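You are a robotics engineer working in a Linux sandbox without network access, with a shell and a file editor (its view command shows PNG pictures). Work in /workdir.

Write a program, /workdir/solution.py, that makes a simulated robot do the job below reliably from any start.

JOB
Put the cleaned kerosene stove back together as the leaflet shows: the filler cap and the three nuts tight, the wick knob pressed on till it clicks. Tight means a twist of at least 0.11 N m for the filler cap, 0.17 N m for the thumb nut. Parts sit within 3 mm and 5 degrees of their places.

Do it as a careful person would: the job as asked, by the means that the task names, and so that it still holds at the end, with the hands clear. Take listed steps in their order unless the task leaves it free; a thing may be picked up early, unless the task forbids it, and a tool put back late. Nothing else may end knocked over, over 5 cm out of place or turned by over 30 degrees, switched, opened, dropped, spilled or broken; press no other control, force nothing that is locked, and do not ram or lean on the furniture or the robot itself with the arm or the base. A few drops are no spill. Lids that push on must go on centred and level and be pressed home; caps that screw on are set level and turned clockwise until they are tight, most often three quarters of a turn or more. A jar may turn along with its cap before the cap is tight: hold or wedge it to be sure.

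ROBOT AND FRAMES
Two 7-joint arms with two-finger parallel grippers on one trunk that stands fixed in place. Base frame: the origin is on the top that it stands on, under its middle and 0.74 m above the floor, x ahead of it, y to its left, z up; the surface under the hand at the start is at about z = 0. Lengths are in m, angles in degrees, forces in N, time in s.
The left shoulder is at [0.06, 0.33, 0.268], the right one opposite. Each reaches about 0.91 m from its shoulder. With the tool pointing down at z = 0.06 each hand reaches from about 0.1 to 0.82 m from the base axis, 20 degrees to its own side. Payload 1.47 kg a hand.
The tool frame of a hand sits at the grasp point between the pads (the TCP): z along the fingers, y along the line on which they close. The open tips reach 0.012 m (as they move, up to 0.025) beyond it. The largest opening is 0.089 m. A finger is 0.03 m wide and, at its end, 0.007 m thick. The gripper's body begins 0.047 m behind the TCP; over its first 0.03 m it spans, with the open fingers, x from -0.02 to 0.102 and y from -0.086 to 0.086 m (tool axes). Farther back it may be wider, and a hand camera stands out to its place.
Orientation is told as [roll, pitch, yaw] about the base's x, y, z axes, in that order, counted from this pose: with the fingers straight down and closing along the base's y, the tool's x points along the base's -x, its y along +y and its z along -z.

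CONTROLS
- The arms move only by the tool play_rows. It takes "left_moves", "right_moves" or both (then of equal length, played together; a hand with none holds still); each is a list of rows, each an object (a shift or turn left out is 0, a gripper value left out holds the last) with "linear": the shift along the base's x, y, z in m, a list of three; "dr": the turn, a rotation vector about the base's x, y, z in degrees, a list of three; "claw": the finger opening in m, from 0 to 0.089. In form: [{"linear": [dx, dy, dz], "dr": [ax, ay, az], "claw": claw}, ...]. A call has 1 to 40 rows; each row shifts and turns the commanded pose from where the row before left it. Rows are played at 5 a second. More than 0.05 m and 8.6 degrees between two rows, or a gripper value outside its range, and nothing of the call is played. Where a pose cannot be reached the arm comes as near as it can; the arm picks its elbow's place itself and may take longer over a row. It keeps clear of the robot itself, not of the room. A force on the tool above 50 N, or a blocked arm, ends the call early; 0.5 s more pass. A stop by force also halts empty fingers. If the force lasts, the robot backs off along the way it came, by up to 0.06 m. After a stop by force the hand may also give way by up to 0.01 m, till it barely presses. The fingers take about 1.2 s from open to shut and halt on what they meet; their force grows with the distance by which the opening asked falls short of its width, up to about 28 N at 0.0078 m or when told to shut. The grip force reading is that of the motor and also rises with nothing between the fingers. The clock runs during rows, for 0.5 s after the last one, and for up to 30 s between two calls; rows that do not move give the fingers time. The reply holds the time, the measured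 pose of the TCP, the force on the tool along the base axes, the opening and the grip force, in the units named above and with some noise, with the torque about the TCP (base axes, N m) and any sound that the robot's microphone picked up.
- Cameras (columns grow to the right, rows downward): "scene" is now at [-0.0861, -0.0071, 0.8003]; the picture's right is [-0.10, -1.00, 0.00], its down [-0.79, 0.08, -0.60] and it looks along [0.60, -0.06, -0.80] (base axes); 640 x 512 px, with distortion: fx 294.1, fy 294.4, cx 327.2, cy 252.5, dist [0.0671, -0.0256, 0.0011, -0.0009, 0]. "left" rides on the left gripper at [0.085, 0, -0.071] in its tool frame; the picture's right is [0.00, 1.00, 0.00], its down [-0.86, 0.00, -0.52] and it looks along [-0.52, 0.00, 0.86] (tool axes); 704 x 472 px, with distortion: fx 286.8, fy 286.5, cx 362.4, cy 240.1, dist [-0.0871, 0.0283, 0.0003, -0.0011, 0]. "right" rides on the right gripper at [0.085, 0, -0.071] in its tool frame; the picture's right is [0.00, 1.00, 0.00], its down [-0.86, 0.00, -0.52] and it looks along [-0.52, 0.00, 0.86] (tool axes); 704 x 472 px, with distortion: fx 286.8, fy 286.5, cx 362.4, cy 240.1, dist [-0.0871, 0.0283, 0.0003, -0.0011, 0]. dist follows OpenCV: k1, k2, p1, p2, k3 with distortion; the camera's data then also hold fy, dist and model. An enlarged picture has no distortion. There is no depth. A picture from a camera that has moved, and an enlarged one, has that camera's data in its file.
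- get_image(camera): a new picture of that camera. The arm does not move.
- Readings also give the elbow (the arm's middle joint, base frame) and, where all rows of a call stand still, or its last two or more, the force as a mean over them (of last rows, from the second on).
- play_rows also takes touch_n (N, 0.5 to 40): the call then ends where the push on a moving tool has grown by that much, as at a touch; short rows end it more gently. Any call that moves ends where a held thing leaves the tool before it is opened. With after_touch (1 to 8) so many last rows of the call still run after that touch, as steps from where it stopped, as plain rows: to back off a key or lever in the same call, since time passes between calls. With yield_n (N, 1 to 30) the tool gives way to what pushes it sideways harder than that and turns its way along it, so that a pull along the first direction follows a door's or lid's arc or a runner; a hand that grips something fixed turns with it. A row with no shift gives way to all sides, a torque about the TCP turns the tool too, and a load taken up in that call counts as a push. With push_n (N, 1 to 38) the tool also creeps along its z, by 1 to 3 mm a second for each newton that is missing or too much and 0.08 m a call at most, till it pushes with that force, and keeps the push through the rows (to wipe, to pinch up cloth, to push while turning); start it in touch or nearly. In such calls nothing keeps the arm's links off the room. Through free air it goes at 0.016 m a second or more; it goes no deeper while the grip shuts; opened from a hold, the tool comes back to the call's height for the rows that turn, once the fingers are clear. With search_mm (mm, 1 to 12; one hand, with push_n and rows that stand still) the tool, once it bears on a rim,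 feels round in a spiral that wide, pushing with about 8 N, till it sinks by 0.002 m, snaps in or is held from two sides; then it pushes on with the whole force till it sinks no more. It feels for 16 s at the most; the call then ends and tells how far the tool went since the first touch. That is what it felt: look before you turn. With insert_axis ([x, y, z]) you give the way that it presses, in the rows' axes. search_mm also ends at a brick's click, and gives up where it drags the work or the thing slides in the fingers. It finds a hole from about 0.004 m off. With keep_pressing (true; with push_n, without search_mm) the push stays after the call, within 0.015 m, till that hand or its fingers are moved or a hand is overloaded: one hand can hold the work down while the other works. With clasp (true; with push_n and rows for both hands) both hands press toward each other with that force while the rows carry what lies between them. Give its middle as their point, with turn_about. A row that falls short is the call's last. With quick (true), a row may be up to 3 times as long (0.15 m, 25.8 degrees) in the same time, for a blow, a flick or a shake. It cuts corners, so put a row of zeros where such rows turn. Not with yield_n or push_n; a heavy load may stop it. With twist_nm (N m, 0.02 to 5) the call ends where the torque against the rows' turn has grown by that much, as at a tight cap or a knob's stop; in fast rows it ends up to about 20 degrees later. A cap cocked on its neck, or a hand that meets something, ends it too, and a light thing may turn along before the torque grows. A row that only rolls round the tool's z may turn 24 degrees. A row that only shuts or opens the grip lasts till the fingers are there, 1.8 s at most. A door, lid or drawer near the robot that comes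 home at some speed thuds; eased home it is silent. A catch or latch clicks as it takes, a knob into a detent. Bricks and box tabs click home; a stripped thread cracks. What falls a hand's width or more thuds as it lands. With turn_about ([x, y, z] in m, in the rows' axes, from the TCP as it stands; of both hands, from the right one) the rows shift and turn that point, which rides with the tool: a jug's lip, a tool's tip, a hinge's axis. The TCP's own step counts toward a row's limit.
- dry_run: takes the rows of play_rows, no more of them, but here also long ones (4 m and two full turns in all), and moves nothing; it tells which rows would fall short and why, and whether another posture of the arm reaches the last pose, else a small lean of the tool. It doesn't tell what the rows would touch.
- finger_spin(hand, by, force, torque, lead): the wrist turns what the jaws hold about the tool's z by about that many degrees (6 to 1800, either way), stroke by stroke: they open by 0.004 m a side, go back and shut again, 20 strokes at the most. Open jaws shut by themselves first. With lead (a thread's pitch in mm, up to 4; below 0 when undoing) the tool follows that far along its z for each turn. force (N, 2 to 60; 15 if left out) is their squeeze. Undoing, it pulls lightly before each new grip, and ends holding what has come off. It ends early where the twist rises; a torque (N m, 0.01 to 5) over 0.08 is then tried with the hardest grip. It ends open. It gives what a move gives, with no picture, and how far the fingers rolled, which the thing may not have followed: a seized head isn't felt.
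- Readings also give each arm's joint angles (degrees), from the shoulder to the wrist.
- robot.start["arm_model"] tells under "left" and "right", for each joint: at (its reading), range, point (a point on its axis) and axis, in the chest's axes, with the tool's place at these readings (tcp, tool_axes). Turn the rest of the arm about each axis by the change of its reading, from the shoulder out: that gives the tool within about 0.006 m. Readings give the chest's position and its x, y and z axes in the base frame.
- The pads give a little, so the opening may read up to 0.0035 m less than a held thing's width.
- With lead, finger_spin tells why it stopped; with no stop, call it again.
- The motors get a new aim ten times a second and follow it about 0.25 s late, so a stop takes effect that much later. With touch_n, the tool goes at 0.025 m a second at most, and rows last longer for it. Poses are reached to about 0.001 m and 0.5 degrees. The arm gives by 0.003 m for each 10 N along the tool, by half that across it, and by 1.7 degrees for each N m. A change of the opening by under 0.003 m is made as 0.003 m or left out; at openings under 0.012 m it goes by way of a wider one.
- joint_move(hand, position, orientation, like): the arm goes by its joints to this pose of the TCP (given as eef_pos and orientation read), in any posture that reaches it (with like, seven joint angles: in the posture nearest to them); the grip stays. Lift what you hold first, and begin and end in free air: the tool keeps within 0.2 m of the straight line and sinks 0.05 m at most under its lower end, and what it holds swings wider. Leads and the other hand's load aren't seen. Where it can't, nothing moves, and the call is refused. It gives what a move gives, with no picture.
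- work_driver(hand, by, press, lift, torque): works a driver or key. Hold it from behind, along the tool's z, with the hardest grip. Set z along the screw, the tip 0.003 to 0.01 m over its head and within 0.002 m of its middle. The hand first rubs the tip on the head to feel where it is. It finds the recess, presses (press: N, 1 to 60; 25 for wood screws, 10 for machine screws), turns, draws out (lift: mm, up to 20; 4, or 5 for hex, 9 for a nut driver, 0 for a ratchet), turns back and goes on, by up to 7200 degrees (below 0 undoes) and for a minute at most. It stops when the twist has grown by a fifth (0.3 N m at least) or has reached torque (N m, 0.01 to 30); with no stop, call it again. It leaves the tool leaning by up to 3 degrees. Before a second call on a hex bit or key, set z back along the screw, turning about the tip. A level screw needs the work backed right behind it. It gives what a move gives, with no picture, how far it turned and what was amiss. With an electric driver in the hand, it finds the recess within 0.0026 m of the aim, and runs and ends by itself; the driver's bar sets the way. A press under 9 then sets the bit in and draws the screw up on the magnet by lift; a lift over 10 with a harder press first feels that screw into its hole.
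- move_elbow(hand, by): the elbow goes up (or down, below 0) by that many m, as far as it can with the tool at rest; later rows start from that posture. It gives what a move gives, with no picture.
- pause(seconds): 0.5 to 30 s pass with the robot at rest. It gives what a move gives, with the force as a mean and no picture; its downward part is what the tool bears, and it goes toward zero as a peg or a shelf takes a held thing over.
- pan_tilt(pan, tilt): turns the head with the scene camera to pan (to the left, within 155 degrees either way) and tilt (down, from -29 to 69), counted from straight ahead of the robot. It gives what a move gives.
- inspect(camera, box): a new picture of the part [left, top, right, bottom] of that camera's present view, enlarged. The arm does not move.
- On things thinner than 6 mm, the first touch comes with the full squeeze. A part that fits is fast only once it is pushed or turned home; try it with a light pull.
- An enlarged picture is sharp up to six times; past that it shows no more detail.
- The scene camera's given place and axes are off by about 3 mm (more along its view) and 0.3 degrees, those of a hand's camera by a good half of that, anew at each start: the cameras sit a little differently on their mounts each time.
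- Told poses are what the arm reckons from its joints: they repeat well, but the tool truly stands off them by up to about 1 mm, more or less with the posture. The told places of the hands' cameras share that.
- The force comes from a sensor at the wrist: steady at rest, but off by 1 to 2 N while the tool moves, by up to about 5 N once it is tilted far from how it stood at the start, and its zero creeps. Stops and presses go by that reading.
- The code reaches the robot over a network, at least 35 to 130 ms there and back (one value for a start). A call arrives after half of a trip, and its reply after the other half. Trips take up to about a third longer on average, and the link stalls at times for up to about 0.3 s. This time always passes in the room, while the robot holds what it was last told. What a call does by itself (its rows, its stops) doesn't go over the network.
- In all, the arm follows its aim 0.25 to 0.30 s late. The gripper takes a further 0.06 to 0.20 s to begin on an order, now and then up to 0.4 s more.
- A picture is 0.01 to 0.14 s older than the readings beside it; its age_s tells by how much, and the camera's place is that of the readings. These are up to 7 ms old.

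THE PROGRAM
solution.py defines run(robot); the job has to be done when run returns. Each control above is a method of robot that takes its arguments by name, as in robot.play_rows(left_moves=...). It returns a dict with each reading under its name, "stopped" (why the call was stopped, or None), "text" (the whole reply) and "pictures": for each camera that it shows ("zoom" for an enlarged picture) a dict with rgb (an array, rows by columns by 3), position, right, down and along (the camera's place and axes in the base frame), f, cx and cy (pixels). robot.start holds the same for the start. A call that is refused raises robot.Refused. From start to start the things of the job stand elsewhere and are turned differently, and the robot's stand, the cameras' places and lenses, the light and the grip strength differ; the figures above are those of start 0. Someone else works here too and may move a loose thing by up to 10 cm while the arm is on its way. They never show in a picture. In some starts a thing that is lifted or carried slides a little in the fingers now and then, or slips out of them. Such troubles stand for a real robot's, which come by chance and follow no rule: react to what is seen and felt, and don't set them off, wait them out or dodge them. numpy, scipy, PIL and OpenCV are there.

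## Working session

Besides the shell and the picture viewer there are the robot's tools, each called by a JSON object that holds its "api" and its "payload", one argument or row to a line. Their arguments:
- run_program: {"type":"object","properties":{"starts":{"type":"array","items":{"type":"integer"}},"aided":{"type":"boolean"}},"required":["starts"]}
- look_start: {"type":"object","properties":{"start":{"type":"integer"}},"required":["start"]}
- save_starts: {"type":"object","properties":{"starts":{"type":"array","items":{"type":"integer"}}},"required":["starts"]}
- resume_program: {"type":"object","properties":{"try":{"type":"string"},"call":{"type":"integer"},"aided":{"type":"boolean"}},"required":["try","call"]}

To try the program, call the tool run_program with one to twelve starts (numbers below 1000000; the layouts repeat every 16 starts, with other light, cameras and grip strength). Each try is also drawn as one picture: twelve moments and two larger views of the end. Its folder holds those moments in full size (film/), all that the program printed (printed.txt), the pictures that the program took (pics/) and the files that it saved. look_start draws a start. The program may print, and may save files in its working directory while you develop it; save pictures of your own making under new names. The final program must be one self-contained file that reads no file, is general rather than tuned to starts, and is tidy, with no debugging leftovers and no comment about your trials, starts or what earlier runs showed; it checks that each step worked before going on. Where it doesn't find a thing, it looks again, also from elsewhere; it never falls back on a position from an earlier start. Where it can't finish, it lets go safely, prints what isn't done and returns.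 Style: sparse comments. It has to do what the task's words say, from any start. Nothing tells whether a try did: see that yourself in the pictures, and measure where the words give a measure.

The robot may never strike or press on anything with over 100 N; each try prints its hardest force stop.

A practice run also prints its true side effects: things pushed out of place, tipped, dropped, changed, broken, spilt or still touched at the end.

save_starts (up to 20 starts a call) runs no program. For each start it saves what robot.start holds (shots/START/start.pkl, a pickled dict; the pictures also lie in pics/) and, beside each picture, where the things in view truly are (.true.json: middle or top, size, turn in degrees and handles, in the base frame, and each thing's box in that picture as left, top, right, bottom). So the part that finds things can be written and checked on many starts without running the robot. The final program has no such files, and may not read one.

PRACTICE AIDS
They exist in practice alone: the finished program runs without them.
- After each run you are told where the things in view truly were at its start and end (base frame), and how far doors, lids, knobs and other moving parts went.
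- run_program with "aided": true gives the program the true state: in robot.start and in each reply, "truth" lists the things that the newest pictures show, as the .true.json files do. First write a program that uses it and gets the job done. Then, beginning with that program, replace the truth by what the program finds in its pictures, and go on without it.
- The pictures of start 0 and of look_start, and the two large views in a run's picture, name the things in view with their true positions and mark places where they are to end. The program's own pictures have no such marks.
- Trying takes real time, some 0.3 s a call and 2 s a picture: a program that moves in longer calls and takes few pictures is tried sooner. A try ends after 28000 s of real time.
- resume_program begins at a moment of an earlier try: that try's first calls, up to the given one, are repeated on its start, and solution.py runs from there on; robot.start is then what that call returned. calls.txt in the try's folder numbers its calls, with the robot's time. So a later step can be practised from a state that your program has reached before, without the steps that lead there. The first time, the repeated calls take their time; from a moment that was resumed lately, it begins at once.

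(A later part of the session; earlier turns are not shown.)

```bash
cd /workdir/dev; ls -la; wc -l *.py; cat build.sh; cat a_geom.py b_shapes.py
```

```text
total 1068
drwxr-xr-x 3 agent agent   4096 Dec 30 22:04 .
drwxr-xr-x 8 agent agent   4096 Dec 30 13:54 ..
-rw-r--r-- 1 agent agent   6268 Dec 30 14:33 a_geom.py
-rw-r--r-- 1 agent agent   3269 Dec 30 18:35 b_shapes.py
-rw-r--r-- 1 agent agent   2458 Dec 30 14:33 base.py
-rwxr-xr-x 1 agent agent    199 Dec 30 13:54 build.sh
-rw-r--r-- 1 agent agent  11902 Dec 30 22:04 c_vision.py
-rw-r--r-- 1 agent agent    612 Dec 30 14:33 collect.py
-rw-r--r-- 1 agent agent   9724 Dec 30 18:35 d_arm.py
-rw-r--r-- 1 agent agent   1356 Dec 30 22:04 det.py
-rw-r--r-- 1 agent agent   4549 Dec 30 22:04 e_plan.py
-rw-r--r-- 1 agent agent   5669 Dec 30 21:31 f_scene.py
-rw-r--r-- 1 agent agent     32 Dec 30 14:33 g_find.py
-rw-r--r-- 1 agent agent  11163 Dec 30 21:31 h_job.py
-rw-r--r-- 1 agent agent   3492 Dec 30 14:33 lib.py
-rw-r--r-- 1 agent agent   1813 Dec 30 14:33 m1.py
-rw-r--r-- 1 agent agent   2739 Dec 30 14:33 m2.py
-rw-r--r-- 1 agent agent    929 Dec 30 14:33 mont.py
-rw-r--r-- 1 agent agent    662 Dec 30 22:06 o0
-rw-r--r-- 1 agent agent    663 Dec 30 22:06 o1
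-rw-r--r-- 1 agent agent   1732 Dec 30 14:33 offline.py
drwxr-xr-x 2 agent agent   4096 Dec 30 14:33 old
-rwxr-xr-x 1 agent agent    497 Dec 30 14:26 pp.sh
-rw-r--r-- 1 agent agent   1662 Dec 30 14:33 replay.py
-rw-r--r-- 1 agent agent    312 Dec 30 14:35 steps.py
-rw-r--r-- 1 agent agent   1119 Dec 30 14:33 t1.py
-rw-r--r-- 1 agent agent   1307 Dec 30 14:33 t2.py
-rw-r--r-- 1 agent agent    916 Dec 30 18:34 t3.py
-rw-r--r-- 1 agent agent    188 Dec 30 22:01 t4.py
-rw-r--r-- 1 agent agent   1247 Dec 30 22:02 t5.py
-rw-r--r-- 1 agent agent 436240 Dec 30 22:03 t5_0.pkl
-rw-r--r-- 1 agent agent 437668 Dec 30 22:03 t5_1.pkl
-rw-r--r-- 1 agent agent   1222 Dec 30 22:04 t6.py
-rw-r--r-- 1 agent agent   1172 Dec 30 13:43 tank.pkl
-rw-r--r-- 1 agent agent    498 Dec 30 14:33 tri.py
-rw-r--r-- 1 agent agent    288 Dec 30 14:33 truth.py
-rw-r--r-- 1 agent agent   4281 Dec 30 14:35 zaid.py
-rw-r--r-- 1 agent agent    922 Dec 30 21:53 zcollect.py
-rw-r--r-- 1 agent agent   3901 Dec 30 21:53 zdev.py
-rw-r--r-- 1 agent agent   1402 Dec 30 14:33 zexp.py
-rw-r--r-- 1 agent agent  17047 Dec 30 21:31 zsteps.py
   165 a_geom.py
    60 b_shapes.py
    50 base.py
   235 c_vision.py
    15 collect.py
   214 d_arm.py
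    27 det.py
    82 e_plan.py
   104 f_scene.py
     4 g_find.py
   238 h_job.py
    61 lib.py
    23 m1.py
    37 m2.py
    22 mont.py
    33 offline.py
    31 replay.py
     6 steps.py
    26 t1.py
    19 t2.py
    14 t3.py
     5 t4.py
    22 t5.py
    23 t6.py
    10 tri.py
     7 truth.py
    88 zaid.py
    23 zcollect.py
    84 zdev.py
    42 zexp.py
     3 zsteps.py
  1773 total
#!/bin/bash
# build.sh [extra files...]: concatenates the sources into solution.py
cd /workdir/dev; cat [a-y]_*.py "$@" > ../solution.py; python3 -m py_compile ../solution.py && wc -l ../solution.py
"""Reassembles the kerosene stove in the leaflet's order."""
import copy
import functools
import itertools
import re

import cv2
import numpy as np
from scipy import ndimage
from scipy.spatial.transform import Rotation

MM = 0.001
X, Y, Z = np.eye(3)
DOWN = np.diag([-1.0, 1.0, -1.0])


def unit(v):
    return v / (np.linalg.norm(v, axis=-1, keepdims=True) + 1e-12)


def pose(rot=np.eye(3), at=(0, 0, 0)):
    T = np.eye(4)
    T[:3, :3], T[:3, 3] = rot, at
    return T


def shift(x=0.0, y=0.0, z=0.0):
    return pose(at=(x, y, z))


def turn(axis, degrees):
    return Rotation.from_rotvec(np.asarray(axis, float) * np.radians(degrees)).as_matrix()


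def spun(degrees):
    return pose(turn(Z, degrees))


def raised(T, height):
    return shift(z=height) @ T


def nudge(v):
    return pose(Rotation.from_rotvec(v[3:]).as_matrix(), v[:3])


def inv(T):
    return pose(T[:3, :3].T, -T[:3, :3].T @ T[:3, 3])


def carry(T, points):
    return np.asarray(points) @ T[:3, :3].T + T[:3, 3]


def angle(a, b):
    return np.degrees(np.arccos(np.clip(unit(a) @ unit(b), -1, 1)))


def swing(a, b):
    """Smallest rotation that takes direction a to direction b."""
    axis = np.cross(a, b)
    if np.linalg.norm(axis) < 1e-9:
        axis = np.cross(a, X if abs(a[0]) < 0.9 else Y)
    return turn(unit(axis), angle(a, b))


def heading(degrees):
    return turn(Z, degrees) @ X


def bearing(v):
    return np.degrees(np.arctan2(v[1], v[0]))


def tilt(T):
    return angle(T[:3, 2], Z)


def gap(a, b):
    return float(np.hypot(*(a[:2] - b[:2])))


class Shape:
    """Turned profiles (x, y, [(r, z), ...]) and boxes (yaw, low, high), given in mm."""

    def __init__(self, turned=(), boxes=()):
        self.cones, self.skins, points, along = [], {}, [], []
        for x, y, profile in turned:
            centre, profile = np.array([x, y]) * MM, np.array(profile, float) * MM
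            self.cones += [(*centre, *a, *(b - a)) for a, b in zip(profile, profile[1:])]
            for r, z in dict.fromkeys(map(tuple, profile[profile[:, 0] > 0])):
                a = np.linspace(0, 2 * np.pi, 96 if r > 0.04 else 48 if r > 0.005 else 16, endpoint=False)
                points.append(np.c_[centre + r * np.c_[np.cos(a), np.sin(a)], a * 0 + z])
                along.append(np.c_[-np.sin(a), np.cos(a), a * 0] * r * a[1])
        self.cones = np.array(self.cones).reshape(-1, 6)
        self.boxes = [(turn(Z, yaw), np.array(low) * MM, np.array(high) * MM) for yaw, low, high in boxes]
        for rot, low, high in self.boxes:
            for k, corner in np.ndindex(3, 4):
                pick = np.roll([0, corner % 2, corner // 2], k)
                steps = np.linspace(0.1, 0.9, 6)[:, None] * np.eye(3)[k]
                points.append((low + (pick + steps) * (high - low)) @ rot.T)
                along.append(np.tile(rot[:, k] * (high - low)[k] / 6, (6, 1)))
        self.points, self.along = np.vstack(points), np.vstack(along)
        self.radius, self.height = np.hypot(*self.points[:, :2].T).max(), self.points[:, 2].max()
        self.size = np.hypot(self.radius, self.height / 2)

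    def middle(self, T):
        return carry(T, Z * self.height / 2)

    def posed(self, middle, rot):
        return pose(rot, middle) @ shift(z=-self.height / 2)

    def edges(self, eye):
        """Points and tangents of all rims, and of the walls' outlines as seen from eye."""
        walls = self.cones[(np.abs(self.cones[:, 5]) > 3.5 * MM) & (np.abs(self.cones[:, 4]) < 1e-6)]
        offset = eye[:2] - walls[:, :2]
        spread = np.arccos(np.minimum(walls[:, 2] / np.hypot(*offset.T), 1))
        a = np.arctan2(offset[:, 1], offset[:, 0])[:, None] + np.outer(spread, [-1, 1])
        sides = np.empty((len(walls), 2, 12, 3))
        sides[..., 0] = (walls[:, :1] + walls[:, 2:3] * np.cos(a))[..., None]
        sides[..., 1] = (walls[:, 1:2] + walls[:, 2:3] * np.sin(a))[..., None]
        sides[..., 2] = (walls[:, 3:4] + walls[:, 5:6] * np.linspace(0.08, 0.92, 12))[:, None]
        upward = np.outer(np.repeat(walls[:, 5] / 12, 24), Z)
        return np.vstack([self.points, sides.reshape(-1, 3)]), np.vstack([self.along, upward])

    def hides(self, eye, points, slack=0.3 * MM):
        """Which of the points lie behind this shape as seen from eye."""
        ray = points - eye
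        ray = np.where(np.abs(ray) < 1e-7, 1e-7, ray)
        end = 1 - slack / np.linalg.norm(ray, axis=1, keepdims=True)
        x, y, r, z, dr, dz = self.cones.T
        t0, dt = (z - eye[2]) / ray[:, 2:], dz / ray[:, 2:]
        ax, ay = eye[0] - x + ray[:, :1] * t0, eye[1] - y + ray[:, 1:2] * t0
        bx, by = ray[:, :1] * dt, ray[:, 1:2] * dt
        a, b, c = bx * bx + by * by - dr * dr + 1e-18, ax * bx + ay * by - r * dr, ax * ax + ay * ay - r * r
        square = b * b - a * c
        hidden = np.zeros(len(points), bool)
        for sign in (-1, 1):
            s = (-b + sign * np.sqrt(np.maximum(square, 0))) / a
            t = t0 + s * dt
            hidden |= ((square > 0) & (s >= 0) & (s <= 1) & (t > 0) & (t < end)).any(1)
        for rot, low, high in self.boxes:
            step = ray @ rot
            step = np.where(np.abs(step) < 1e-9, 1e-9, step)
            t = np.sort([(low - eye @ rot) / step, (high - eye @ rot) / step], axis=0)
            enter, leave = t[0].max(1), t[1].min(1)
            hidden |= (leave - enter > 1e-4) & (leave > 0) & (enter < end[:, 0])
        return hidden

    def skin(self, spacing=2 * MM):
        """Points all over the surface."""
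        def steps(length):
            return np.linspace(0, 1, int(np.ceil(length / spacing)) + 1)

        if spacing not in self.skins:
            points = []
            for x, y, r, z, dr, dz in self.cones:
                for s in steps(np.hypot(dr, dz)):
                    a = 2 * np.pi * steps(2 * np.pi * (r + s * dr))
                    points.append(np.c_[np.cos(a), np.sin(a), 0 * a] * (r + s * dr) + [x, y, z + s * dz])
            for rot, low, high in self.boxes:
                grid = np.stack(np.meshgrid(*map(steps, high - low)), -1).reshape(-1, 3)
                points.append((low + grid[((grid == 0) | (grid == 1)).any(1)] * (high - low)) @ rot.T)
            self.skins[spacing] = np.vstack(points)
        return self.skins[spacing]


def tube(inner, outer, height, beads=()):
    return [(inner, 0), *((outer, z) for z in (0, *beads, height)), (inner, height), (inner, 0)]


def peg(radius, foot, top, chamfer):
    return [(radius, foot), (radius, top - chamfer), (radius - chamfer, top), (0, top)]


def polar(radius, degrees):
    return radius * heading(degrees)[:2]


RODS = [polar(88, a) for a in (60, 180, 300)]
NECK, SPINDLE = polar(84, 0), polar(84, 120)
TANK = Shape([(0, 0, [(110, 0), (110, 51.5), (103, 60), (0, 60)]),
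              (0, 0, [(49.3, 60), (49.3, 65.2), (47.5, 67), (43.7, 67), (43.7, 60)]),
              (0, 0, peg(21.5, 60, 100, 2)), (0, 0, peg(16.35, 100, 108, 1.5)),
              (*NECK, [(11.4, 60), (11.4, 72), (10.3, 73.2), (8.9, 73.2), (0, 73.2)]),
              (*SPINDLE, [(7, 60), (7, 64), (0, 64)]), (*SPINDLE, peg(3, 64, 76, 1)),
              *((*rod, [(3, 60), (3, 172), (2.9, 172), (2.9, 185.6), (2, 187), (0, 187)]) for rod in RODS)])
PLATE = Shape([(0, 0, tube(56, 109.8, 4)), *((*rod, [(3.6, 4), (3.6, 3.9)]) for rod in RODS)],
              [(a, (r0, -2, z0), (r1, 2, 34)) for a in (0, 120, 240) for r0, r1, z0 in ((36.5, 64, 25), (64, 105, 4))])
KNOB = Shape([(0, 0, [(0, 12), (3.1, 12), (3.1, 0), (12.7, 0), (12.7, 16.6), (11.4, 17.9), (0, 17.9)])])
CAP = Shape([(0, 0, [(0, 13), (12, 13), (12, 0), (15.2, 0), (15.2, 15.7), (0, 15.7)])])
RING = Shape([(0, 0, [(22, 0), (26, 0), (26, 43.8), (24.9, 45), (22, 45), (22, 0)])])
GUIDE = Shape([(0, 0, tube(26.45, 30, 38))])
INNER = Shape([(0, 0, [(0, 66), (17, 66), (17, 0), (20, 0), (20, 67)]), (0, 0, [(20, 67), (23, 67), (23, 70), (0, 70)])])
OUTER = Shape([(0, 0, tube(26.5, 30, 68))])
CHIMNEY = Shape([(0, 0, tube(49.7, 52.9, 106, (18, 88)))])
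POST = Shape([(0, 0, tube(3.5, 8, 112))])
NUT = Shape([(0, 0, [(3.3, 0), (7.25, 0), (7.25, 4)]), (0, 0, [(7.25, 4), (12.5, 4), (12.5, 14), (3.3, 14), (3.3, 0)])])
LEAFLET = Shape(boxes=[(0, (-195, -212, 30 * k), (-15 * k, 212, 30 * k + 30)) for k in range(9)])


def finger_tip(opening):
    """How far the fingertips reach beyond the TCP at this opening."""
    return float(np.interp(opening / MM, [4, 20, 35, 55, 70, 89], [24.8, 25.3, 24.7, 22.5, 19.5, 12.4])) * MM


@functools.lru_cache(None)
def gripper(opening_mm):
    """The fingers, the body and the camera of a hand, in the tool's frame."""
    half, tip, wide = opening_mm / 2, finger_tip(opening_mm * MM) / MM, 65 + opening_mm / 4

    def pair(*blocks):
        return [(yaw, (-x, y0, z0), (x, y1, z1)) for yaw in (0, 180) for x, y0, y1, z0, z1 in blocks]

    fingers = pair((12.5, half, half + 7, tip - 2, tip), (15, half, half + 7, tip - 39, tip - 2),
                   (8, half + 7, half + 13, tip - 39, tip - 8), (13, half, half + 17, tip - 52, tip - 39))
    body = pair((14, half + 10, half + 38, tip - 66, tip - 48), (16, 40, wide, -110, tip - 64), (20, 0, 55, -90, -47),
                (37, 0, 55, -160, -90), (48, 0, 48, -300, -160))
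    camera = [(0, (20, -25, -105), (102, 25, -58)), (0, (-58, -18, -130), (-35, 18, -85))]
    return Shape(boxes=fingers), Shape(boxes=body), Shape(boxes=camera)


def fingertips(opening):
    half, tip = opening / MM / 2, finger_tip(opening) / MM
    return Shape(boxes=[(yaw, (-12, half + 2, tip - 1), (12, half + 7, tip)) for yaw in (0, 180)])
```

```bash
cd /workdir/dev; cat c_vision.py d_arm.py
```

```text
EDGE = 0.03
FINEST = 4 / MM


def least(*values):
    return np.minimum.reduce(values)


TINTS = {"teal": lambda light, red, blue: (-red - 0.4) * 5,
         "red": lambda light, red, blue: least(red - 0.25, blue + 0.12) * 6,
         "brass": lambda light, red, blue: least(-blue - 0.17, 0.5 * -blue - red + 0.03) * 8,
         "dark": lambda light, red, blue: least((-light - 0.35) * 4, (red + 0.3) * 8, (0.12 - red) * 10, (blue + 0.04) * 10),
         "pale": lambda light, red, blue: least((light + 0.6) * 4, (red + 0.3) * 8, (0.08 - red) * 10, blue * 15),
         "paper": lambda light, red, blue: (blue - 0.1) * 10}


def lookup(image, uv):
    uv = np.asarray(uv, np.float32)
    return cv2.remap(image, uv[..., 0], uv[..., 1], cv2.INTER_LINEAR, borderMode=cv2.BORDER_REPLICATE)


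class View:
    """An undistorted picture; mount is its camera's calibration, shared by all its pictures."""

    def __init__(self, picture, mount, hands=(), table=None):
        axes = Rotation.from_matrix(np.c_[picture["right"], picture["down"], picture["along"]])
        self.told, self.mount, self.hands = pose(axes.as_matrix(), picture["position"]), mount, list(hands)
        self.table = table
        self.show(picture["rgb"], picture["f"], np.array([picture["cx"], picture["cy"]]))

    def show(self, rgb, f, centre):
        self.rgb, self.f, self.centre = rgb, f, centre
        self.log = cv2.GaussianBlur(np.log(rgb.astype(np.float32) + 25), (0, 0), 0.7)

    @property
    def camera(self):
        return self.told @ nudge(self.mount)

    def project(self, points):
        q = carry(inv(self.camera), points)
        return self.centre + self.f * q[..., :2] / np.maximum(q[..., 2:], 0.01)

    def ray(self, uv):
        uv = (np.asarray(uv, float) - self.centre) / self.f
        return unit(np.concatenate([uv, np.ones_like(uv[..., :1])], -1) @ self.camera[:3, :3].T)

    def at_height(self, uv, z):
        eye, ray = self.camera[:3, 3], self.ray(uv)
        return eye + ray * (z - eye[2]) / np.minimum(ray[..., 2:], -1e-3)

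    def scale(self, point):
        return self.f / max(carry(inv(self.camera), point)[2], 0.03)

    def inside(self, uv, margin=3):
        return ((uv > margin) & (uv < np.array(self.rgb.shape[1::-1]) - margin)).all(-1)

    def covered(self, points, others=()):
        hidden = ~self.inside(self.project(points))
        eye = self.camera[:3, 3]
        for shape, T in [*self.hands, *others]:
            hidden |= shape.hides(carry(inv(T), eye), carry(inv(T), points))
        return hidden

    def around(self, point, half, scale):
        """The square round a point, thinned to at most scale pixels a metre; None if out of sight."""
        here, uv = self.scale(point), self.project(point)
        low, high = np.clip(uv + np.c_[[-1.4, 1.4]] * half * here, 0, self.rgb.shape[1::-1]).astype(int)
        k = min(1.0, scale / here)
        if min(high - low) * k < 9:
            return None
        rgb = cv2.resize(self.rgb[low[1]:high[1], low[0]:high[0]], None, fx=k, fy=k, interpolation=cv2.INTER_AREA)
        part = copy.copy(self)
        part.show(rgb, self.f * k, (self.centre - low + 0.5) * k - 0.5)
        return part

    def tint(self, name):
        """How well each pixel fits a tint, from 0 to 1; colours count from that of the table."""
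        r, g, b = np.moveaxis(self.log - self.table, -1, 0)
        return np.clip(0.5 + TINTS[name]((r + g + b) / 3, r - g, b - g), 0, 1).astype(np.float32)

    def edge_maps(self):
        """Edge strength from 0 to 1 for eight directions of the normal."""
        gy, gx = np.gradient(self.log, axis=(0, 1))
        across = np.array([np.linalg.norm(gx * np.cos(a) + gy * np.sin(a), axis=2) for a in np.arange(8) * np.pi / 8])
        clean = np.maximum(across - 1.5 * np.roll(across, 4, axis=0), 0)
        clean = np.maximum(clean - 0.5 * ndimage.gaussian_filter(clean, (0, 2, 2)), 0)
        return (clean / (clean + 0.7 * EDGE)).astype(np.float32)


class Outline:
    """The edges of a posed shape that a view should show, and how they move with the pose."""

    def __init__(self, view, shape, T, others=()):
        self.view = view
        rel = inv(view.camera) @ T
        eye = inv(rel)[:3, 3]
        points, along = shape.edges(eye)
        facing = np.flatnonzero(~shape.hides(eye, points))
        self.index = facing[~view.covered(carry(T, points[facing]), others)]
        self.share = len(self.index) / max(len(facing), 1)
        points, along = points[self.index], along[self.index] @ rel[:3, :3].T
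        q = carry(rel, points)
        flat = q[:, :2] / q[:, 2:]
        self.uv = view.centre + view.f * flat
        step = along[:, :2] - flat * along[:, 2:]
        self.length, self.tangent = np.linalg.norm(step, axis=1), unit(step)
        self.normal = self.tangent[:, ::-1] * [-1, 1]
        pull = np.c_[self.normal, -(self.normal * flat).sum(1)] * view.f / q[:, 2:]
        local = pull @ rel[:3, :3]
        self.by_pose = np.c_[local, np.cross(points, local)]
        self.by_mount = -np.c_[pull, np.cross(q, pull)]

    def match(self, reach):
        """Offset in pixels to the likeliest edge near each point, and its weight from 0 to 1."""
        if not len(self.uv):
            return np.zeros(0), np.zeros(0)
        span = int(reach) + 2
        line = self.uv[:, None] + np.arange(-span - 2, span + 3)[:, None] * self.normal[:, None]
        colour = sum(lookup(self.view.log, line + k * self.tangent[:, None]) for k in (-2, 0, 2)) / 3
        slope = np.linalg.norm(colour[:, 2:] - colour[:, :-2], axis=2) / 2
        before, here, after = slope[:, :-2], slope[:, 1:-1], slope[:, 2:]
        offset = np.arange(-span, span + 1) + (before - after) / np.minimum(2 * (before - 2 * here + after), -1e-9)
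        weight = ((here > before) & (here >= after)) * here ** 2 / (here ** 2 + EDGE ** 2)
        best = np.arange(len(line)), np.argmax(weight * np.exp(-2 * np.minimum(np.abs(offset) / reach, 9) ** 2), 1)
        found = np.abs(offset[best]) < reach
        return np.where(found, offset[best], 0), weight[best] * found

    def sweep(self, maps, reach):
        """Edge score for every shift of the outline by up to reach pixels; maps are padded by reach."""
        direction = np.round(np.arctan2(self.normal[:, 1], self.normal[:, 0]) * 8 / np.pi).astype(int) % 8
        u, v = np.round(self.uv).astype(int).T
        windows = np.lib.stride_tricks.sliding_window_view(maps, (2 * reach + 1,) * 2, axis=(1, 2))
        return np.tensordot(self.length.astype(np.float32), windows[direction, v, u], 1) - 0.2 * self.length.sum()


def freedom(side, along, lean, spin):
    """Standard deviations of a pose: mm across and along its axis, degrees of lean and spin."""
    return np.array([side * MM, side * MM, along * MM, *np.radians([lean, lean, spin])]) + 1e-9


FIXED, LOOSE, SLIDING = freedom(0, 0, 0, 0), freedom(10, 10, 15, 0), freedom(10, 0, 0, 5)


def thinned(views, shape, T, pixels, half=1.6):
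    parts = (view.around(shape.middle(T), half * shape.size, pixels / shape.size) for view in views)
    return [part for part in parts if part is not None]


def polish(views, shape, T, sigma=LOOSE, others=(), coarsest=28, sway=FIXED):
    """Fits a pose to the edges, from coarse pictures to fine ones; and the camera's mount, as far as sway allows."""
    drift, prior, finest = np.zeros(12), np.r_[sigma, sway] ** -2, shape.size * FINEST
    for pixels in np.geomspace(coarsest, finest, 1 + int(np.log2(finest / coarsest) + 0.5)):
        scaled = thinned(views, shape, T, pixels)
        for reach in (4, 3, 2) if scaled else ():
            rows, offsets, weights = [], [], []
            for view in scaled:
                outline = Outline(view, shape, T, others)
                offset, weight = outline.match(reach)
                noise = np.hypot(0.4, 0.2 * MM * view.scale(shape.middle(T)))
                rows.append(np.c_[outline.by_pose, outline.by_mount])
                offsets.append(offset)
                weights.append(weight * 40 / max(len(weight), 100) / noise ** 2)
            J, offset, weight, x = np.vstack(rows), np.concatenate(offsets), np.concatenate(weights), np.zeros(12)
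            for _ in range(5):
                w = weight / (1 + ((offset - J @ x) / (0.3 * reach)) ** 2)
                x = np.linalg.solve(J.T @ (J * w[:, None]) + np.diag(prior), J.T @ (w * offset) - prior * drift)
            T, drift = T @ nudge(x[:6]), drift + x
            views[0].mount += x[6:]
    return T


def support(views, shape, T, others=()):
    """The share of the expected edges that the views show, and the length of edge that this explains."""
    shown = expected = 0.0
    for view in thinned(views, shape, T, shape.size * FINEST):
        outline = Outline(view, shape, T, others)
        offset, weight = outline.match(2.5)
        shown += (outline.length * weight * np.exp(-(offset / 1.5) ** 2)).sum()
        expected += outline.length.sum()
    return shown / max(expected, shape.size), shown - 0.3 * expected


def sphere(step, limit=180):
    """Directions about step degrees apart, up to limit degrees from the vertical."""
    return [turn(Z, around) @ turn(Y, lean)
            for lean in np.arange(0, limit + 1, step)
            for around in np.linspace(0, 360, max(1, round(360 * np.sin(np.radians(lean)) / step)), endpoint=False)]


def crossing(rays, near, weight=0.02):
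    """The point nearest to some (eye, direction) rays, drawn a little toward near."""
    forms = [np.eye(3) - np.outer(d, d) for _, d in rays]
    return np.linalg.solve(sum(forms) + weight * np.eye(3), sum(F @ e for F, (e, _) in zip(forms, rays)) + weight * near)


def rank(views, shape, guesses, doubt, others=(), tint=None):
    """The guesses, each moved sideways by up to doubt onto the edges (those beside the tint), the best first."""
    middles = np.array([shape.middle(T) for T in guesses])
    centre = middles.mean(0)
    spread = np.linalg.norm(middles - centre, axis=1).max()
    coarse = thinned(views, shape, shape.posed(centre, np.eye(3)), 26, 1.3 + (doubt + spread) / shape.size)
    reaches = [max(2, int(doubt * view.scale(centre))) for view in coarse]
    maps = [view.edge_maps() * (cv2.dilate(view.tint(tint), np.ones((5, 5))) if tint else 1) for view in coarse]
    maps = [np.pad(edge_map, ((0, 0), (r, r), (r, r))) for edge_map, r in zip(maps, reaches)]
    ranked = []
    for T, middle in zip(guesses, middles):
        total, rays = 0.0, []
        for view, edge_map, reach in zip(coarse, maps, reaches):
            score = Outline(view, shape, T, others).sweep(edge_map, reach)
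            v, u = np.unravel_index(np.argmax(score), score.shape)
            if score[v, u] > 0:
                total += score[v, u] * view.f / view.scale(middle)
                rays.append((view.camera[:3, 3], view.ray(view.project(middle) + [u - reach, v - reach])))
        ranked.append((total, shape.posed(crossing(rays, middle), T[:3, :3])))
    return sorted(ranked, key=lambda item: -item[0])


def search(views, shape, guesses, doubt, sigma=LOOSE, others=(), keep=6):
    """The best pose that can be had from the guesses, with its support."""
    fits = [polish(views, shape, T, sigma, others) for _, T in rank(views, shape, guesses, doubt, others)[:keep]]
    (share, _), T = max(((support(views, shape, T, others), T) for T in fits), key=lambda item: item[0][1])
    return T, share


def colour_share(views, shape, T, tint, others=()):
    """How much of the visible surface has the tint."""
    skin, values = shape.skin(shape.size / 6), [np.zeros(1)]
    for view in thinned(views, shape, T, 40):
        points = carry(T, skin[~shape.hides(carry(inv(T), view.camera[:3, 3]), skin)])
        points = points[~view.covered(points, others)]
        if len(points):
            values.append(lookup(view.tint(tint), view.project(points)[None])[0])
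    return np.concatenate(values).mean()


OPEN = 0.089


class Retry(Exception):
    """A step went wrong in a way that a fresh look may mend."""


class GiveUp(Exception):
    """The job cannot be finished."""


def upright(yaw, at=(0, 0, 0)):
    return pose(turn(Z, yaw) @ DOWN, at)


def lean_and_yaw(T):
    lean = swing(-Z, T[:3, 2])
    return Rotation.from_matrix(lean).as_rotvec(), bearing(lean.T @ T[:3, :3] @ DOWN @ X)


def difference(a, b):
    return b[:3, 3] - a[:3, 3], Rotation.from_matrix(b[:3, :3] @ a[:3, :3].T).as_rotvec(degrees=True)


def between(a, b, share):
    move, spin = difference(a, b)
    return pose(turn(spin, share) @ a[:3, :3], a[:3, 3] + share * move)


class Arm:
    """One arm with its camera. aim is the commanded pose, grasp the tool's pose in the frame of the part that
    it holds, free the height above which the hand may move sideways."""

    def __init__(self, robot, name):
        self.robot, self.name, self.side = robot, name, 1 if name == "left" else -1
        self.shoulder = np.add(robot.start["chest position"], robot.start["arm_model"][name]["point"][0])
        self.read(robot.start)
        self.aim, self.mount, self.moving = self.pose, np.zeros(6), False
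        self.other = self.table = self.part = self.grasp = self.grip = None
        self.free = 0.0
        self.lens = robot.start["pictures"][name]
        self.eye = inv(self.pose) @ View(self.lens, self.mount).told

    def read(self, reply):
        if self.name + "_eef_pos" in reply:
            at, turned, force, torque, self.opening, self.joints = (
                reply[f"{self.name}_{key}"]
                for key in ("eef_pos", "orientation", "wrist_force", "torque", "gripper_width", "joint angles"))
            self.pose = pose(Rotation.from_euler("xyz", turned, degrees=True).as_matrix() @ DOWN, at)
            self.force, self.torque = np.array(force), np.array(torque)
        self.heard = " ".join(re.findall(r"heard: (.*)", reply["text"]))
        return reply

    def look(self, point=None, half=None):
        """An enlarged picture round a point, or the whole view."""
        self.settle()
        size = np.array(self.lens["rgb"].shape[1::-1])
        low, high = np.zeros(2), size
        if point is not None:
            q = carry(inv(self.pose @ self.eye), point)
            K = np.array([[self.lens["f"], 0, self.lens["cx"]], [0, self.lens["f"], self.lens["cy"]], [0, 0, 1]])
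            uv = cv2.projectPoints(q[None], np.zeros(3), np.zeros(3), K, np.asarray(self.lens["dist"], float))[0].ravel()
            span = size / 2 * np.clip(2 * half * self.lens["f"] / max(q[2], 0.03) / size[1], 1 / 6, 1)
            low = np.clip(uv - span, 0, size - 2 * span)
            high = low + 2 * span
        reply = self.read(self.robot.inspect(camera=self.name, box=[int(v) for v in (*low, *high)]))
        view = View(reply["pictures"]["zoom"], self.mount, table=self.table)
        view.hands = self.hand()[:2] + self.other.hand()
        return view

    def hand(self):
        return [(shape, self.pose) for shape in gripper(round(self.opening / MM))]

    def stretch(self, T):
        """Distance from the shoulder to the wrist that a tool pose takes; the arm spans 0.649 m."""
        axis = T[:3, 2]
        v = T[:3, 3] - 0.247 * axis - self.shoulder
        return np.hypot(v @ axis, np.linalg.norm(v - (v @ axis) * axis) - 0.076)

    def outward(self, point):
        return bearing(point - self.shoulder)

    def winding(self, T):
        """The tool's yaw counted from the arm's direction; the wrist has its stop near 0 and 360."""
        return (lean_and_yaw(T)[1] - self.outward(T[:3, 3])) % 360

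    def effort(self, T, rise=0.0):
        """A cost for a tool pose that has to be left upward; infinite where the arm cannot do so."""
        stretch, off, lean = max(self.stretch(T), self.stretch(raised(T, rise))), abs(self.winding(T) - 180), angle(T[:3, 2], -Z)
        if stretch > 0.638 or off > 135 or lean > 52 or gap(T[:3, 3], self.shoulder) < 0.2:
            return np.inf
        return max(stretch - 0.6, 0) / 0.04 + (off / 135) ** 4 + (lean / 30) ** 2

    def within_reach(self, T):
        while self.stretch(T) > 0.62 and gap(T[:3, 3], self.shoulder) > 0.3:
            T = pose(at=-0.005 * heading(self.outward(T[:3, 3]))) @ T
        return T

    def path(self, goal, step=0.045, swivel=8.0, start=None):
        """Poses along a straight line to goal that turn the wrist the way round that it can."""
        start = self.aim if start is None else start
        (lean0, yaw0), (lean1, yaw1) = lean_and_yaw(start), lean_and_yaw(goal)
        spin = (yaw1 - yaw0 + 180) % 360 - 180
        if abs(spin) > 20:
            wound = self.winding(start)
            if np.allclose(start[:3, :3], self.aim[:3, :3]):
                wound += 360 * round((180 + self.side * self.joints[6] - wound) / 360)
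            spin += 360 * round((self.winding(goal) - wound - spin) / 360)
        move = goal[:3, 3] - start[:3, 3]
        if np.linalg.norm(move) < 1.5 * MM and np.linalg.norm(lean1) < 0.01 and np.linalg.norm(lean0) < 0.01:
            swivel *= 2
        sweep = np.hypot(spin, np.degrees(np.linalg.norm(lean1 - lean0))) + abs(spin) * np.linalg.norm(lean1) ** 2 / 4
        count = int(np.ceil(max(np.linalg.norm(move) / step, sweep / swivel, 1)))
        return [pose(Rotation.from_rotvec(lean0 + s * (lean1 - lean0)).as_matrix() @ turn(Z, yaw0 + s * spin) @ DOWN,
                     start[:3, 3] + s * move) for s in np.arange(1, count + 1) / count]

    def play(self, poses, claw=None, **options):
        """Runs through the poses; returns whether something stopped the tool early."""
        for first in range(0, len(poses), 40):
            part = [self.aim, *poses[first:first + 40]]
            rows = [dict(zip(("linear", "dr"), (v.tolist() for v in difference(a, b)))) for a, b in zip(part, part[1:])]
            if claw is not None:
                rows[0]["claw"] = float(np.clip(claw, 0, OPEN))
            stopped = self.read(self.robot.play_rows(**{self.name + "_moves": rows}, **options))["stopped"]
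            self.follow(part, stopped)
            if self.part and self.opening < self.grip - 2.5 * MM:
                self.part = None
                raise Retry("it slipped out of the fingers")
            if stopped:
                return True
        return False

    def follow(self, poses, stopped):
        """Keeps aim up to date after a call."""
        def error(T):
            move, spin = difference(T, self.pose)
            return np.linalg.norm(move) + MM * np.linalg.norm(spin)

        self.aim, self.moving = poses[-1], bool(stopped) or len(poses) < 3 or poses[-3] is not poses[-1]
        if stopped:
            self.aim = min((between(a, b, s) for a, b in zip(poses, poses[1:]) for s in np.linspace(0, 1, 11)), key=error)
        if error(self.aim) > 3 * MM + 0.8 * MM * np.linalg.norm(self.force):
            self.aim = self.pose

    def settle(self):
        """Waits till the tool is at rest; returns the force on it."""
        if self.moving:
            self.play([self.aim] * 2)
        return self.force

    def go(self, *goals, claw=None):
        """A move through free air."""
        for goals in (goals, goals[-1:]):
            poses = []
            for goal in goals:
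                poses += poses[-1:] + self.path(goal, start=poses[-1] if poses else None)
            if self.play(poses + poses[-1:] * 2, claw):
                raise Retry("the hand was stopped on its way")
            self.aim = between(self.aim, self.pose, 0.7)
            move, spin = difference(self.pose, goals[-1])
            if np.linalg.norm(move) < 3 * MM and np.linalg.norm(spin) < 2:
                return
        raise Retry("the hand fell short of its goal")

    def steer(self, goal, point=np.zeros(3)):
        """A small, exact move: the measured place of a point of the tool decides."""
        for _ in range(3):
            poses = self.path(goal, 0.01, 3)
            self.play(poses + poses[-1:] * 2)
            self.aim = between(self.aim, self.pose, 0.7)
            if gap(carry(goal, point), carry(self.pose, point)) < 0.7 * MM:
                break

    def step(self, move):
        self.play([pose(at=move) @ self.aim] * 3)

    def feel(self, height, force=5.0, step=0.005):
        """A slow move up or down that ends at a touch; returns whether it did."""
        return self.play(self.path(raised(self.aim, height), step), touch_n=force)

    def push(self, force, **options):
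        """Creeps down until the tool bears on something with this force."""
        self.play([self.aim] * 5, push_n=force, insert_axis=[0, 0, -1], **options)
        self.aim = self.pose

    def jaws(self, opening):
        self.part = None
        self.play([self.aim], claw=opening)

    def clasp(self, part):
        self.jaws(0)
        if not -5 * MM < self.opening - part.width < 2 * MM:
            raise Retry("the fingers did not close on it")
        self.grip = self.opening

    def unload(self, rest):
        """Gives way until the force is about what it was at rest."""
        for _ in range(5):
            load = self.settle() - rest
            if np.linalg.norm(load) < 2.5:
                break
            share = [0.25, 0.25, 0.4] if load[2] < 5 else [0.1, 0.1, 0.4]
            self.step(np.clip(load * share, -6, 6) * MM)

    def withdraw(self, gently=0.025):
        """Straight up into free air, at first by feel."""
        height = self.free - self.aim[2, 3]
        if height > MM and self.feel(min(height, gently), 18):
            raise Retry("the hand caught on something")
        if height > gently + MM:
            self.go(raised(self.aim, height - gently))
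        self.free = 0.0
```

```bash
cd /workdir/dev; cat e_plan.py f_scene.py g_find.py
```

```text
class Part:
    """A loose part. Jaws close across hold (mm, in the part's frame) and reach depth beyond it; entry is the
    height at which it meets what guides it, seat the one at which it ends."""

    def __init__(self, name, shape, tint, hold, depth, width, places, entry, seat, twist=0.0):
        self.name, self.shape, self.tint, self.places, self.twist = name, shape, tint, places, twist
        self.hold, self.depth, self.width, self.entry, self.seat = (np.array(v) * MM for v in (hold, depth, width, entry, seat))
        self.spins = np.arange(0, 360, 120 if shape is PLATE else 10)
        self.opening, self.release = self.width + 10 * MM, self.width + (4 if shape is CHIMNEY else 9) * MM
        self.at, self.place, self.done = None, None, False

    def grasps(self):
        """Costs and tool poses in the part's frame, the cheapest first."""
        back = self.depth - finger_tip(self.width)
        choices = itertools.product(range(-60, 61, 10), (0, 2, 4), (0, 180)[:1 + self.hold[:2].any()])
        return sorted(((abs(lean) / 15 + less / 3, pose(turn(Z, flip) @ turn(Y, lean) @ DOWN, self.hold) @ shift(z=back - less * MM))
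                       for lean, less, flip in choices), key=lambda choice: choice[0])

    def lowest(self, T):
        return carry(T, self.shape.points)[:, 2].min()


def make_parts():
    centre = [np.zeros(2)]
    return [Part("wick knob", KNOB, "dark", (0, 0, 10), 6, 26, [SPINDLE], 76, 64),
            Part("filler cap", CAP, "red", (0, 0, 9), 5, 30, [NECK], 73, 62, twist=0.15),
            Part("wick ring", RING, "pale", (0, 0, 33), 12, 52, centre, 100, 60),
            Part("wick guide", GUIDE, "brass", (0, 0, 27), 11, 60, centre, 105, 60),
            Part("inner flame tube", INNER, "pale", (0, 0, 68.5), 12, 46, centre, 108, 100),
            Part("outer flame tube", OUTER, "dark", (0, 0, 54), 14, 60, centre, 105, 98),
            Part("chimney", CHIMNEY, "dark", (0, 50.2, 94), 12, 5.5, centre, 67, 60),
            *(Part("spacer post", POST, "pale", (0, 0, 90), 16, 16, RODS, 187, 60) for _ in RODS),
            Part("top plate", PLATE, "dark", (52, 0, 29), 18, 4, centre, 187, 172),
            *(Part("thumb nut", NUT, "brass", (0, 0, 9), 3.5, 25, RODS, 187, 176, twist=0.22) for _ in RODS)]


class Terrain:
    """The heights of known things on a 1 mm grid, widened by several margins."""
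    CORNER, CELLS = np.array([0.0, -0.8]), np.array([900, 1600])

    def __init__(self, things):
        heights = np.zeros(self.CELLS, np.float32)
        for shape, T in things:
            points = carry(T, shape.skin())
            np.maximum.at(heights, self.cells(points), points[:, 2])
        self.maps = {}
        for margin in range(2, 17, 2):
            heights = self.maps[margin] = cv2.dilate(heights, cv2.getStructuringElement(cv2.MORPH_ELLIPSE, (5, 5)))

    def cells(self, points):
        return tuple(np.moveaxis(np.clip(((points[..., :2] - self.CORNER) / MM + 0.5).astype(int), 0, self.CELLS - 1), -1, 0))

    def headroom(self, poses, points, margins):
        """How far the points stay above everything, for each margin and pose."""
        poses = np.asarray(poses)
        points = points @ poses[:, :3, :3].transpose(0, 2, 1) + poses[:, None, :3, 3]
        cells = self.cells(points)
        return np.array([(points[..., 2] - self.maps[margin][cells]).min(1) for margin in margins])

    def crowding(self, poses, opening):
        """A cost for bringing the hand straight down to each of the poses; infinite where it would touch."""
        fingers, *rest = (shape.skin(6 * MM) for shape in gripper(round(opening / MM)))
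        tight = np.vstack([self.headroom(poses, fingers, (2, 4)) < 1 * MM,
                           self.headroom(poses, np.vstack(rest), (4, 8, 16)) < np.c_[[3, 6, 12]] * MM])
        return np.where(tight, np.c_[[np.inf, 1.0, np.inf, 2.0, 0.7]], 0).sum(0)

    def costs(self, arm, part, T, grasp, opening, rise):
        """The cost of the grasp at each spin about the axis of the part at T, from up to rise above."""
        poses = np.array([T @ spun(a) @ grasp for a in part.spins])
        cost = np.array([arm.effort(P, rise) for P in poses])
        able = np.isfinite(cost)
        if able.any():
            cost[able] += self.crowding(poses[able], opening)
        return cost


def strokes(cost):
    """For each spin, how many steps a clockwise turn can go on from there."""
    able = np.isfinite(cost)
    return np.array([np.argmin(np.r_[np.roll(able, -1 - i)[::-1], False]) - 1 for i in range(len(able))])


ABOVE = TANK.height + 0.018
SAFE = 0.33


class Scene:
    """Knows where everything is, and moves the hands about between it."""

    def __init__(self, robot):
        self.arms = left, right = Arm(robot, "left"), Arm(robot, "right")
        left.other, right.other = right, left
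        self.parts, self.tank, self.leaflet, self.bumps = make_parts(), None, None, []

    def where(self, part):
        return part.at if part.place is None else self.tank @ part.place

    def things(self, but=None):
        known = [(TANK, self.tank), *((part.shape, self.where(part)) for part in self.parts if part is not but)]
        return [(shape, T) for shape, T in known if T is not None]

    def near(self, point, but=None):
        """What may hide something at the point."""
        return [(shape, T) for shape, T in self.things(but) if gap(T[:3, 3], point) < shape.radius + 0.2]

    def terrain(self):
        return Terrain([*self.things(), (LEAFLET, self.leaflet), *self.bumps])

    def seats(self, part):
        """The vacant places of a part, in the tank's frame."""
        taken = [other.place[:3, 3] for other in self.parts if other.shape is part.shape and other.place is not None]
        return [shift(*xy * MM, part.seat) for xy in part.places if all(gap(xy * MM, at) > 0.01 for at in taken)]

    def travel(self, arm, goal, claw=None):
        """Up, across and down to goal, no higher than it takes to stay well clear."""
        terrain = self.terrain()
        points = [shape.skin(10 * MM) for shape in gripper(round(max(arm.opening, claw or 0) / MM))]
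        points = np.vstack(points + ([carry(inv(arm.grasp), arm.part.shape.skin(6 * MM))] if arm.part else []))
        for height in np.arange(min(arm.aim[2, 3], goal[2, 3]), 0.45, 0.015):
            a, b = (T if T[2, 3] >= height else arm.within_reach(raised(T, height - T[2, 3])) for T in (arm.aim, goal))
            if terrain.headroom([a, *arm.path(b, 0.015, 6, a)], points, [16]).min() > 0.014:
                break
        if a is not arm.aim:
            arm.go(a)
        arm.go(*([b] if b is goal else [b, goal]), claw=claw)

    def stand_by(self, arm):
        """Takes an idle hand aside, to where its camera sees the stove."""
        at = np.array([0.42, 0.48 * arm.side, SAFE])
        goal = pose(turn(Z, bearing(self.tank[:3, 3] - at)) @ turn(Y, -35) @ DOWN, at)
        if np.linalg.norm(arm.aim[:3, 3] - at) > 0.01:
            self.travel(arm, goal, claw=OPEN)

    def calibrate(self, arm, guess):
        """Finds the tank, and how the arm's camera sits, from three sides."""
        views, centre = [], guess[:3, 3]
        for winding in (90, 180, 270)[::1 if arm.winding(arm.aim) < 180 else -1]:
            arm.go(arm.within_reach(upright(arm.outward(centre) + winding, centre + 0.25 * Z)), claw=OPEN)
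            views.append(arm.look(centre + 0.09 * Z, 0.13))
        self.tank = polish(views, TANK, guess, SLIDING, coarsest=40, sway=freedom(4, 4, 0.4, 0.4))
        print('calib', arm.name, arm.mount * 1e3, support(views, TANK, self.tank)[0], self.tank[:3, 3], bearing(self.tank[:3, 0]))

    def confirm(self, part, arm):
        """Checks from close by that the part still lies where it was seen, and refines its pose."""
        middle = part.shape.middle(part.at)
        views, others = [arm.look(middle, 1.4 * part.shape.size + 0.005)], self.near(middle, part)
        lean = 0 if tilt(part.at) < 0.01 else 5
        T = polish(views, part.shape, part.at, freedom(3, 1, lean, 5 * (part.shape is PLATE)), others)
        if support(views, part.shape, T, others)[0] < 0.3:
            part.at = None
            raise Retry("it is no longer there")
        part.at = T

    def track(self, arm):
        """Measures the tank again, as it slides easily."""
        views, others = [arm.look(self.tank[:3, 3] + 0.1 * Z, 0.14)], self.near(self.tank[:3, 3])[1:]
        if arm.part:
            others.append((arm.part.shape, arm.pose @ inv(arm.grasp)))
        self.tank = polish(views, TANK, self.tank, freedom(5, 0, 0, 2), others, coarsest=40)

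    def sight(self, arm, target):
        """Measures the tank, and the part in the hand over its target, from two sides."""
        shape, wide = arm.part.shape, arm.look(self.tank[:3, 3] + 0.1 * Z, 0.14)
        held = arm.pose @ inv(arm.grasp)
        points = np.vstack([carry(held, shape.points), target])
        centre = (points.min(0) + points.max(0)) / 2
        half = np.linalg.norm(points - centre, axis=1).max()
        own, side = arm.look(shape.middle(held), 1.2 * shape.size + 0.015), arm.other.look(centre, half + 0.04)
        stove = self.near(target)
        others = [*stove[1:], (shape, held)]
        self.tank = polish([wide, own], TANK, self.tank, freedom(2, 0, 0, 1), others, coarsest=100)
        side.mount = side.mount.copy()
        polish([side], TANK, self.tank, FIXED, others, coarsest=100, sway=freedom(3, 0, 0, 0))
        fits = [polish([own, side], shape, held, freedom(4, 4, lean, 4 * (shape is PLATE)), stove) for lean in (0, 8)]
        level, leaning = (support([own, side], shape, T, stove)[0] for T in fits)
        arm.grasp = inv(fits[bool(leaning > level + 0.04)]) @ arm.pose

    def examine(self, part, arm):
        """Checks from two sides that the part sits in its place."""
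        seat = self.where(part)
        middle = part.shape.middle(seat)
        views, others = [a.look(middle, 1.2 * part.shape.size + 0.02) for a in (arm, arm.other)], self.near(middle, part)
        T = polish(views, part.shape, seat, freedom(3, 6, 5, 0), others)
        print('   examine', (inv(seat) @ T)[:3, 3] * 1e3, round(tilt(T), 1), support(views, part.shape, T, others)[0])


class Finder(Scene):
    pass
```

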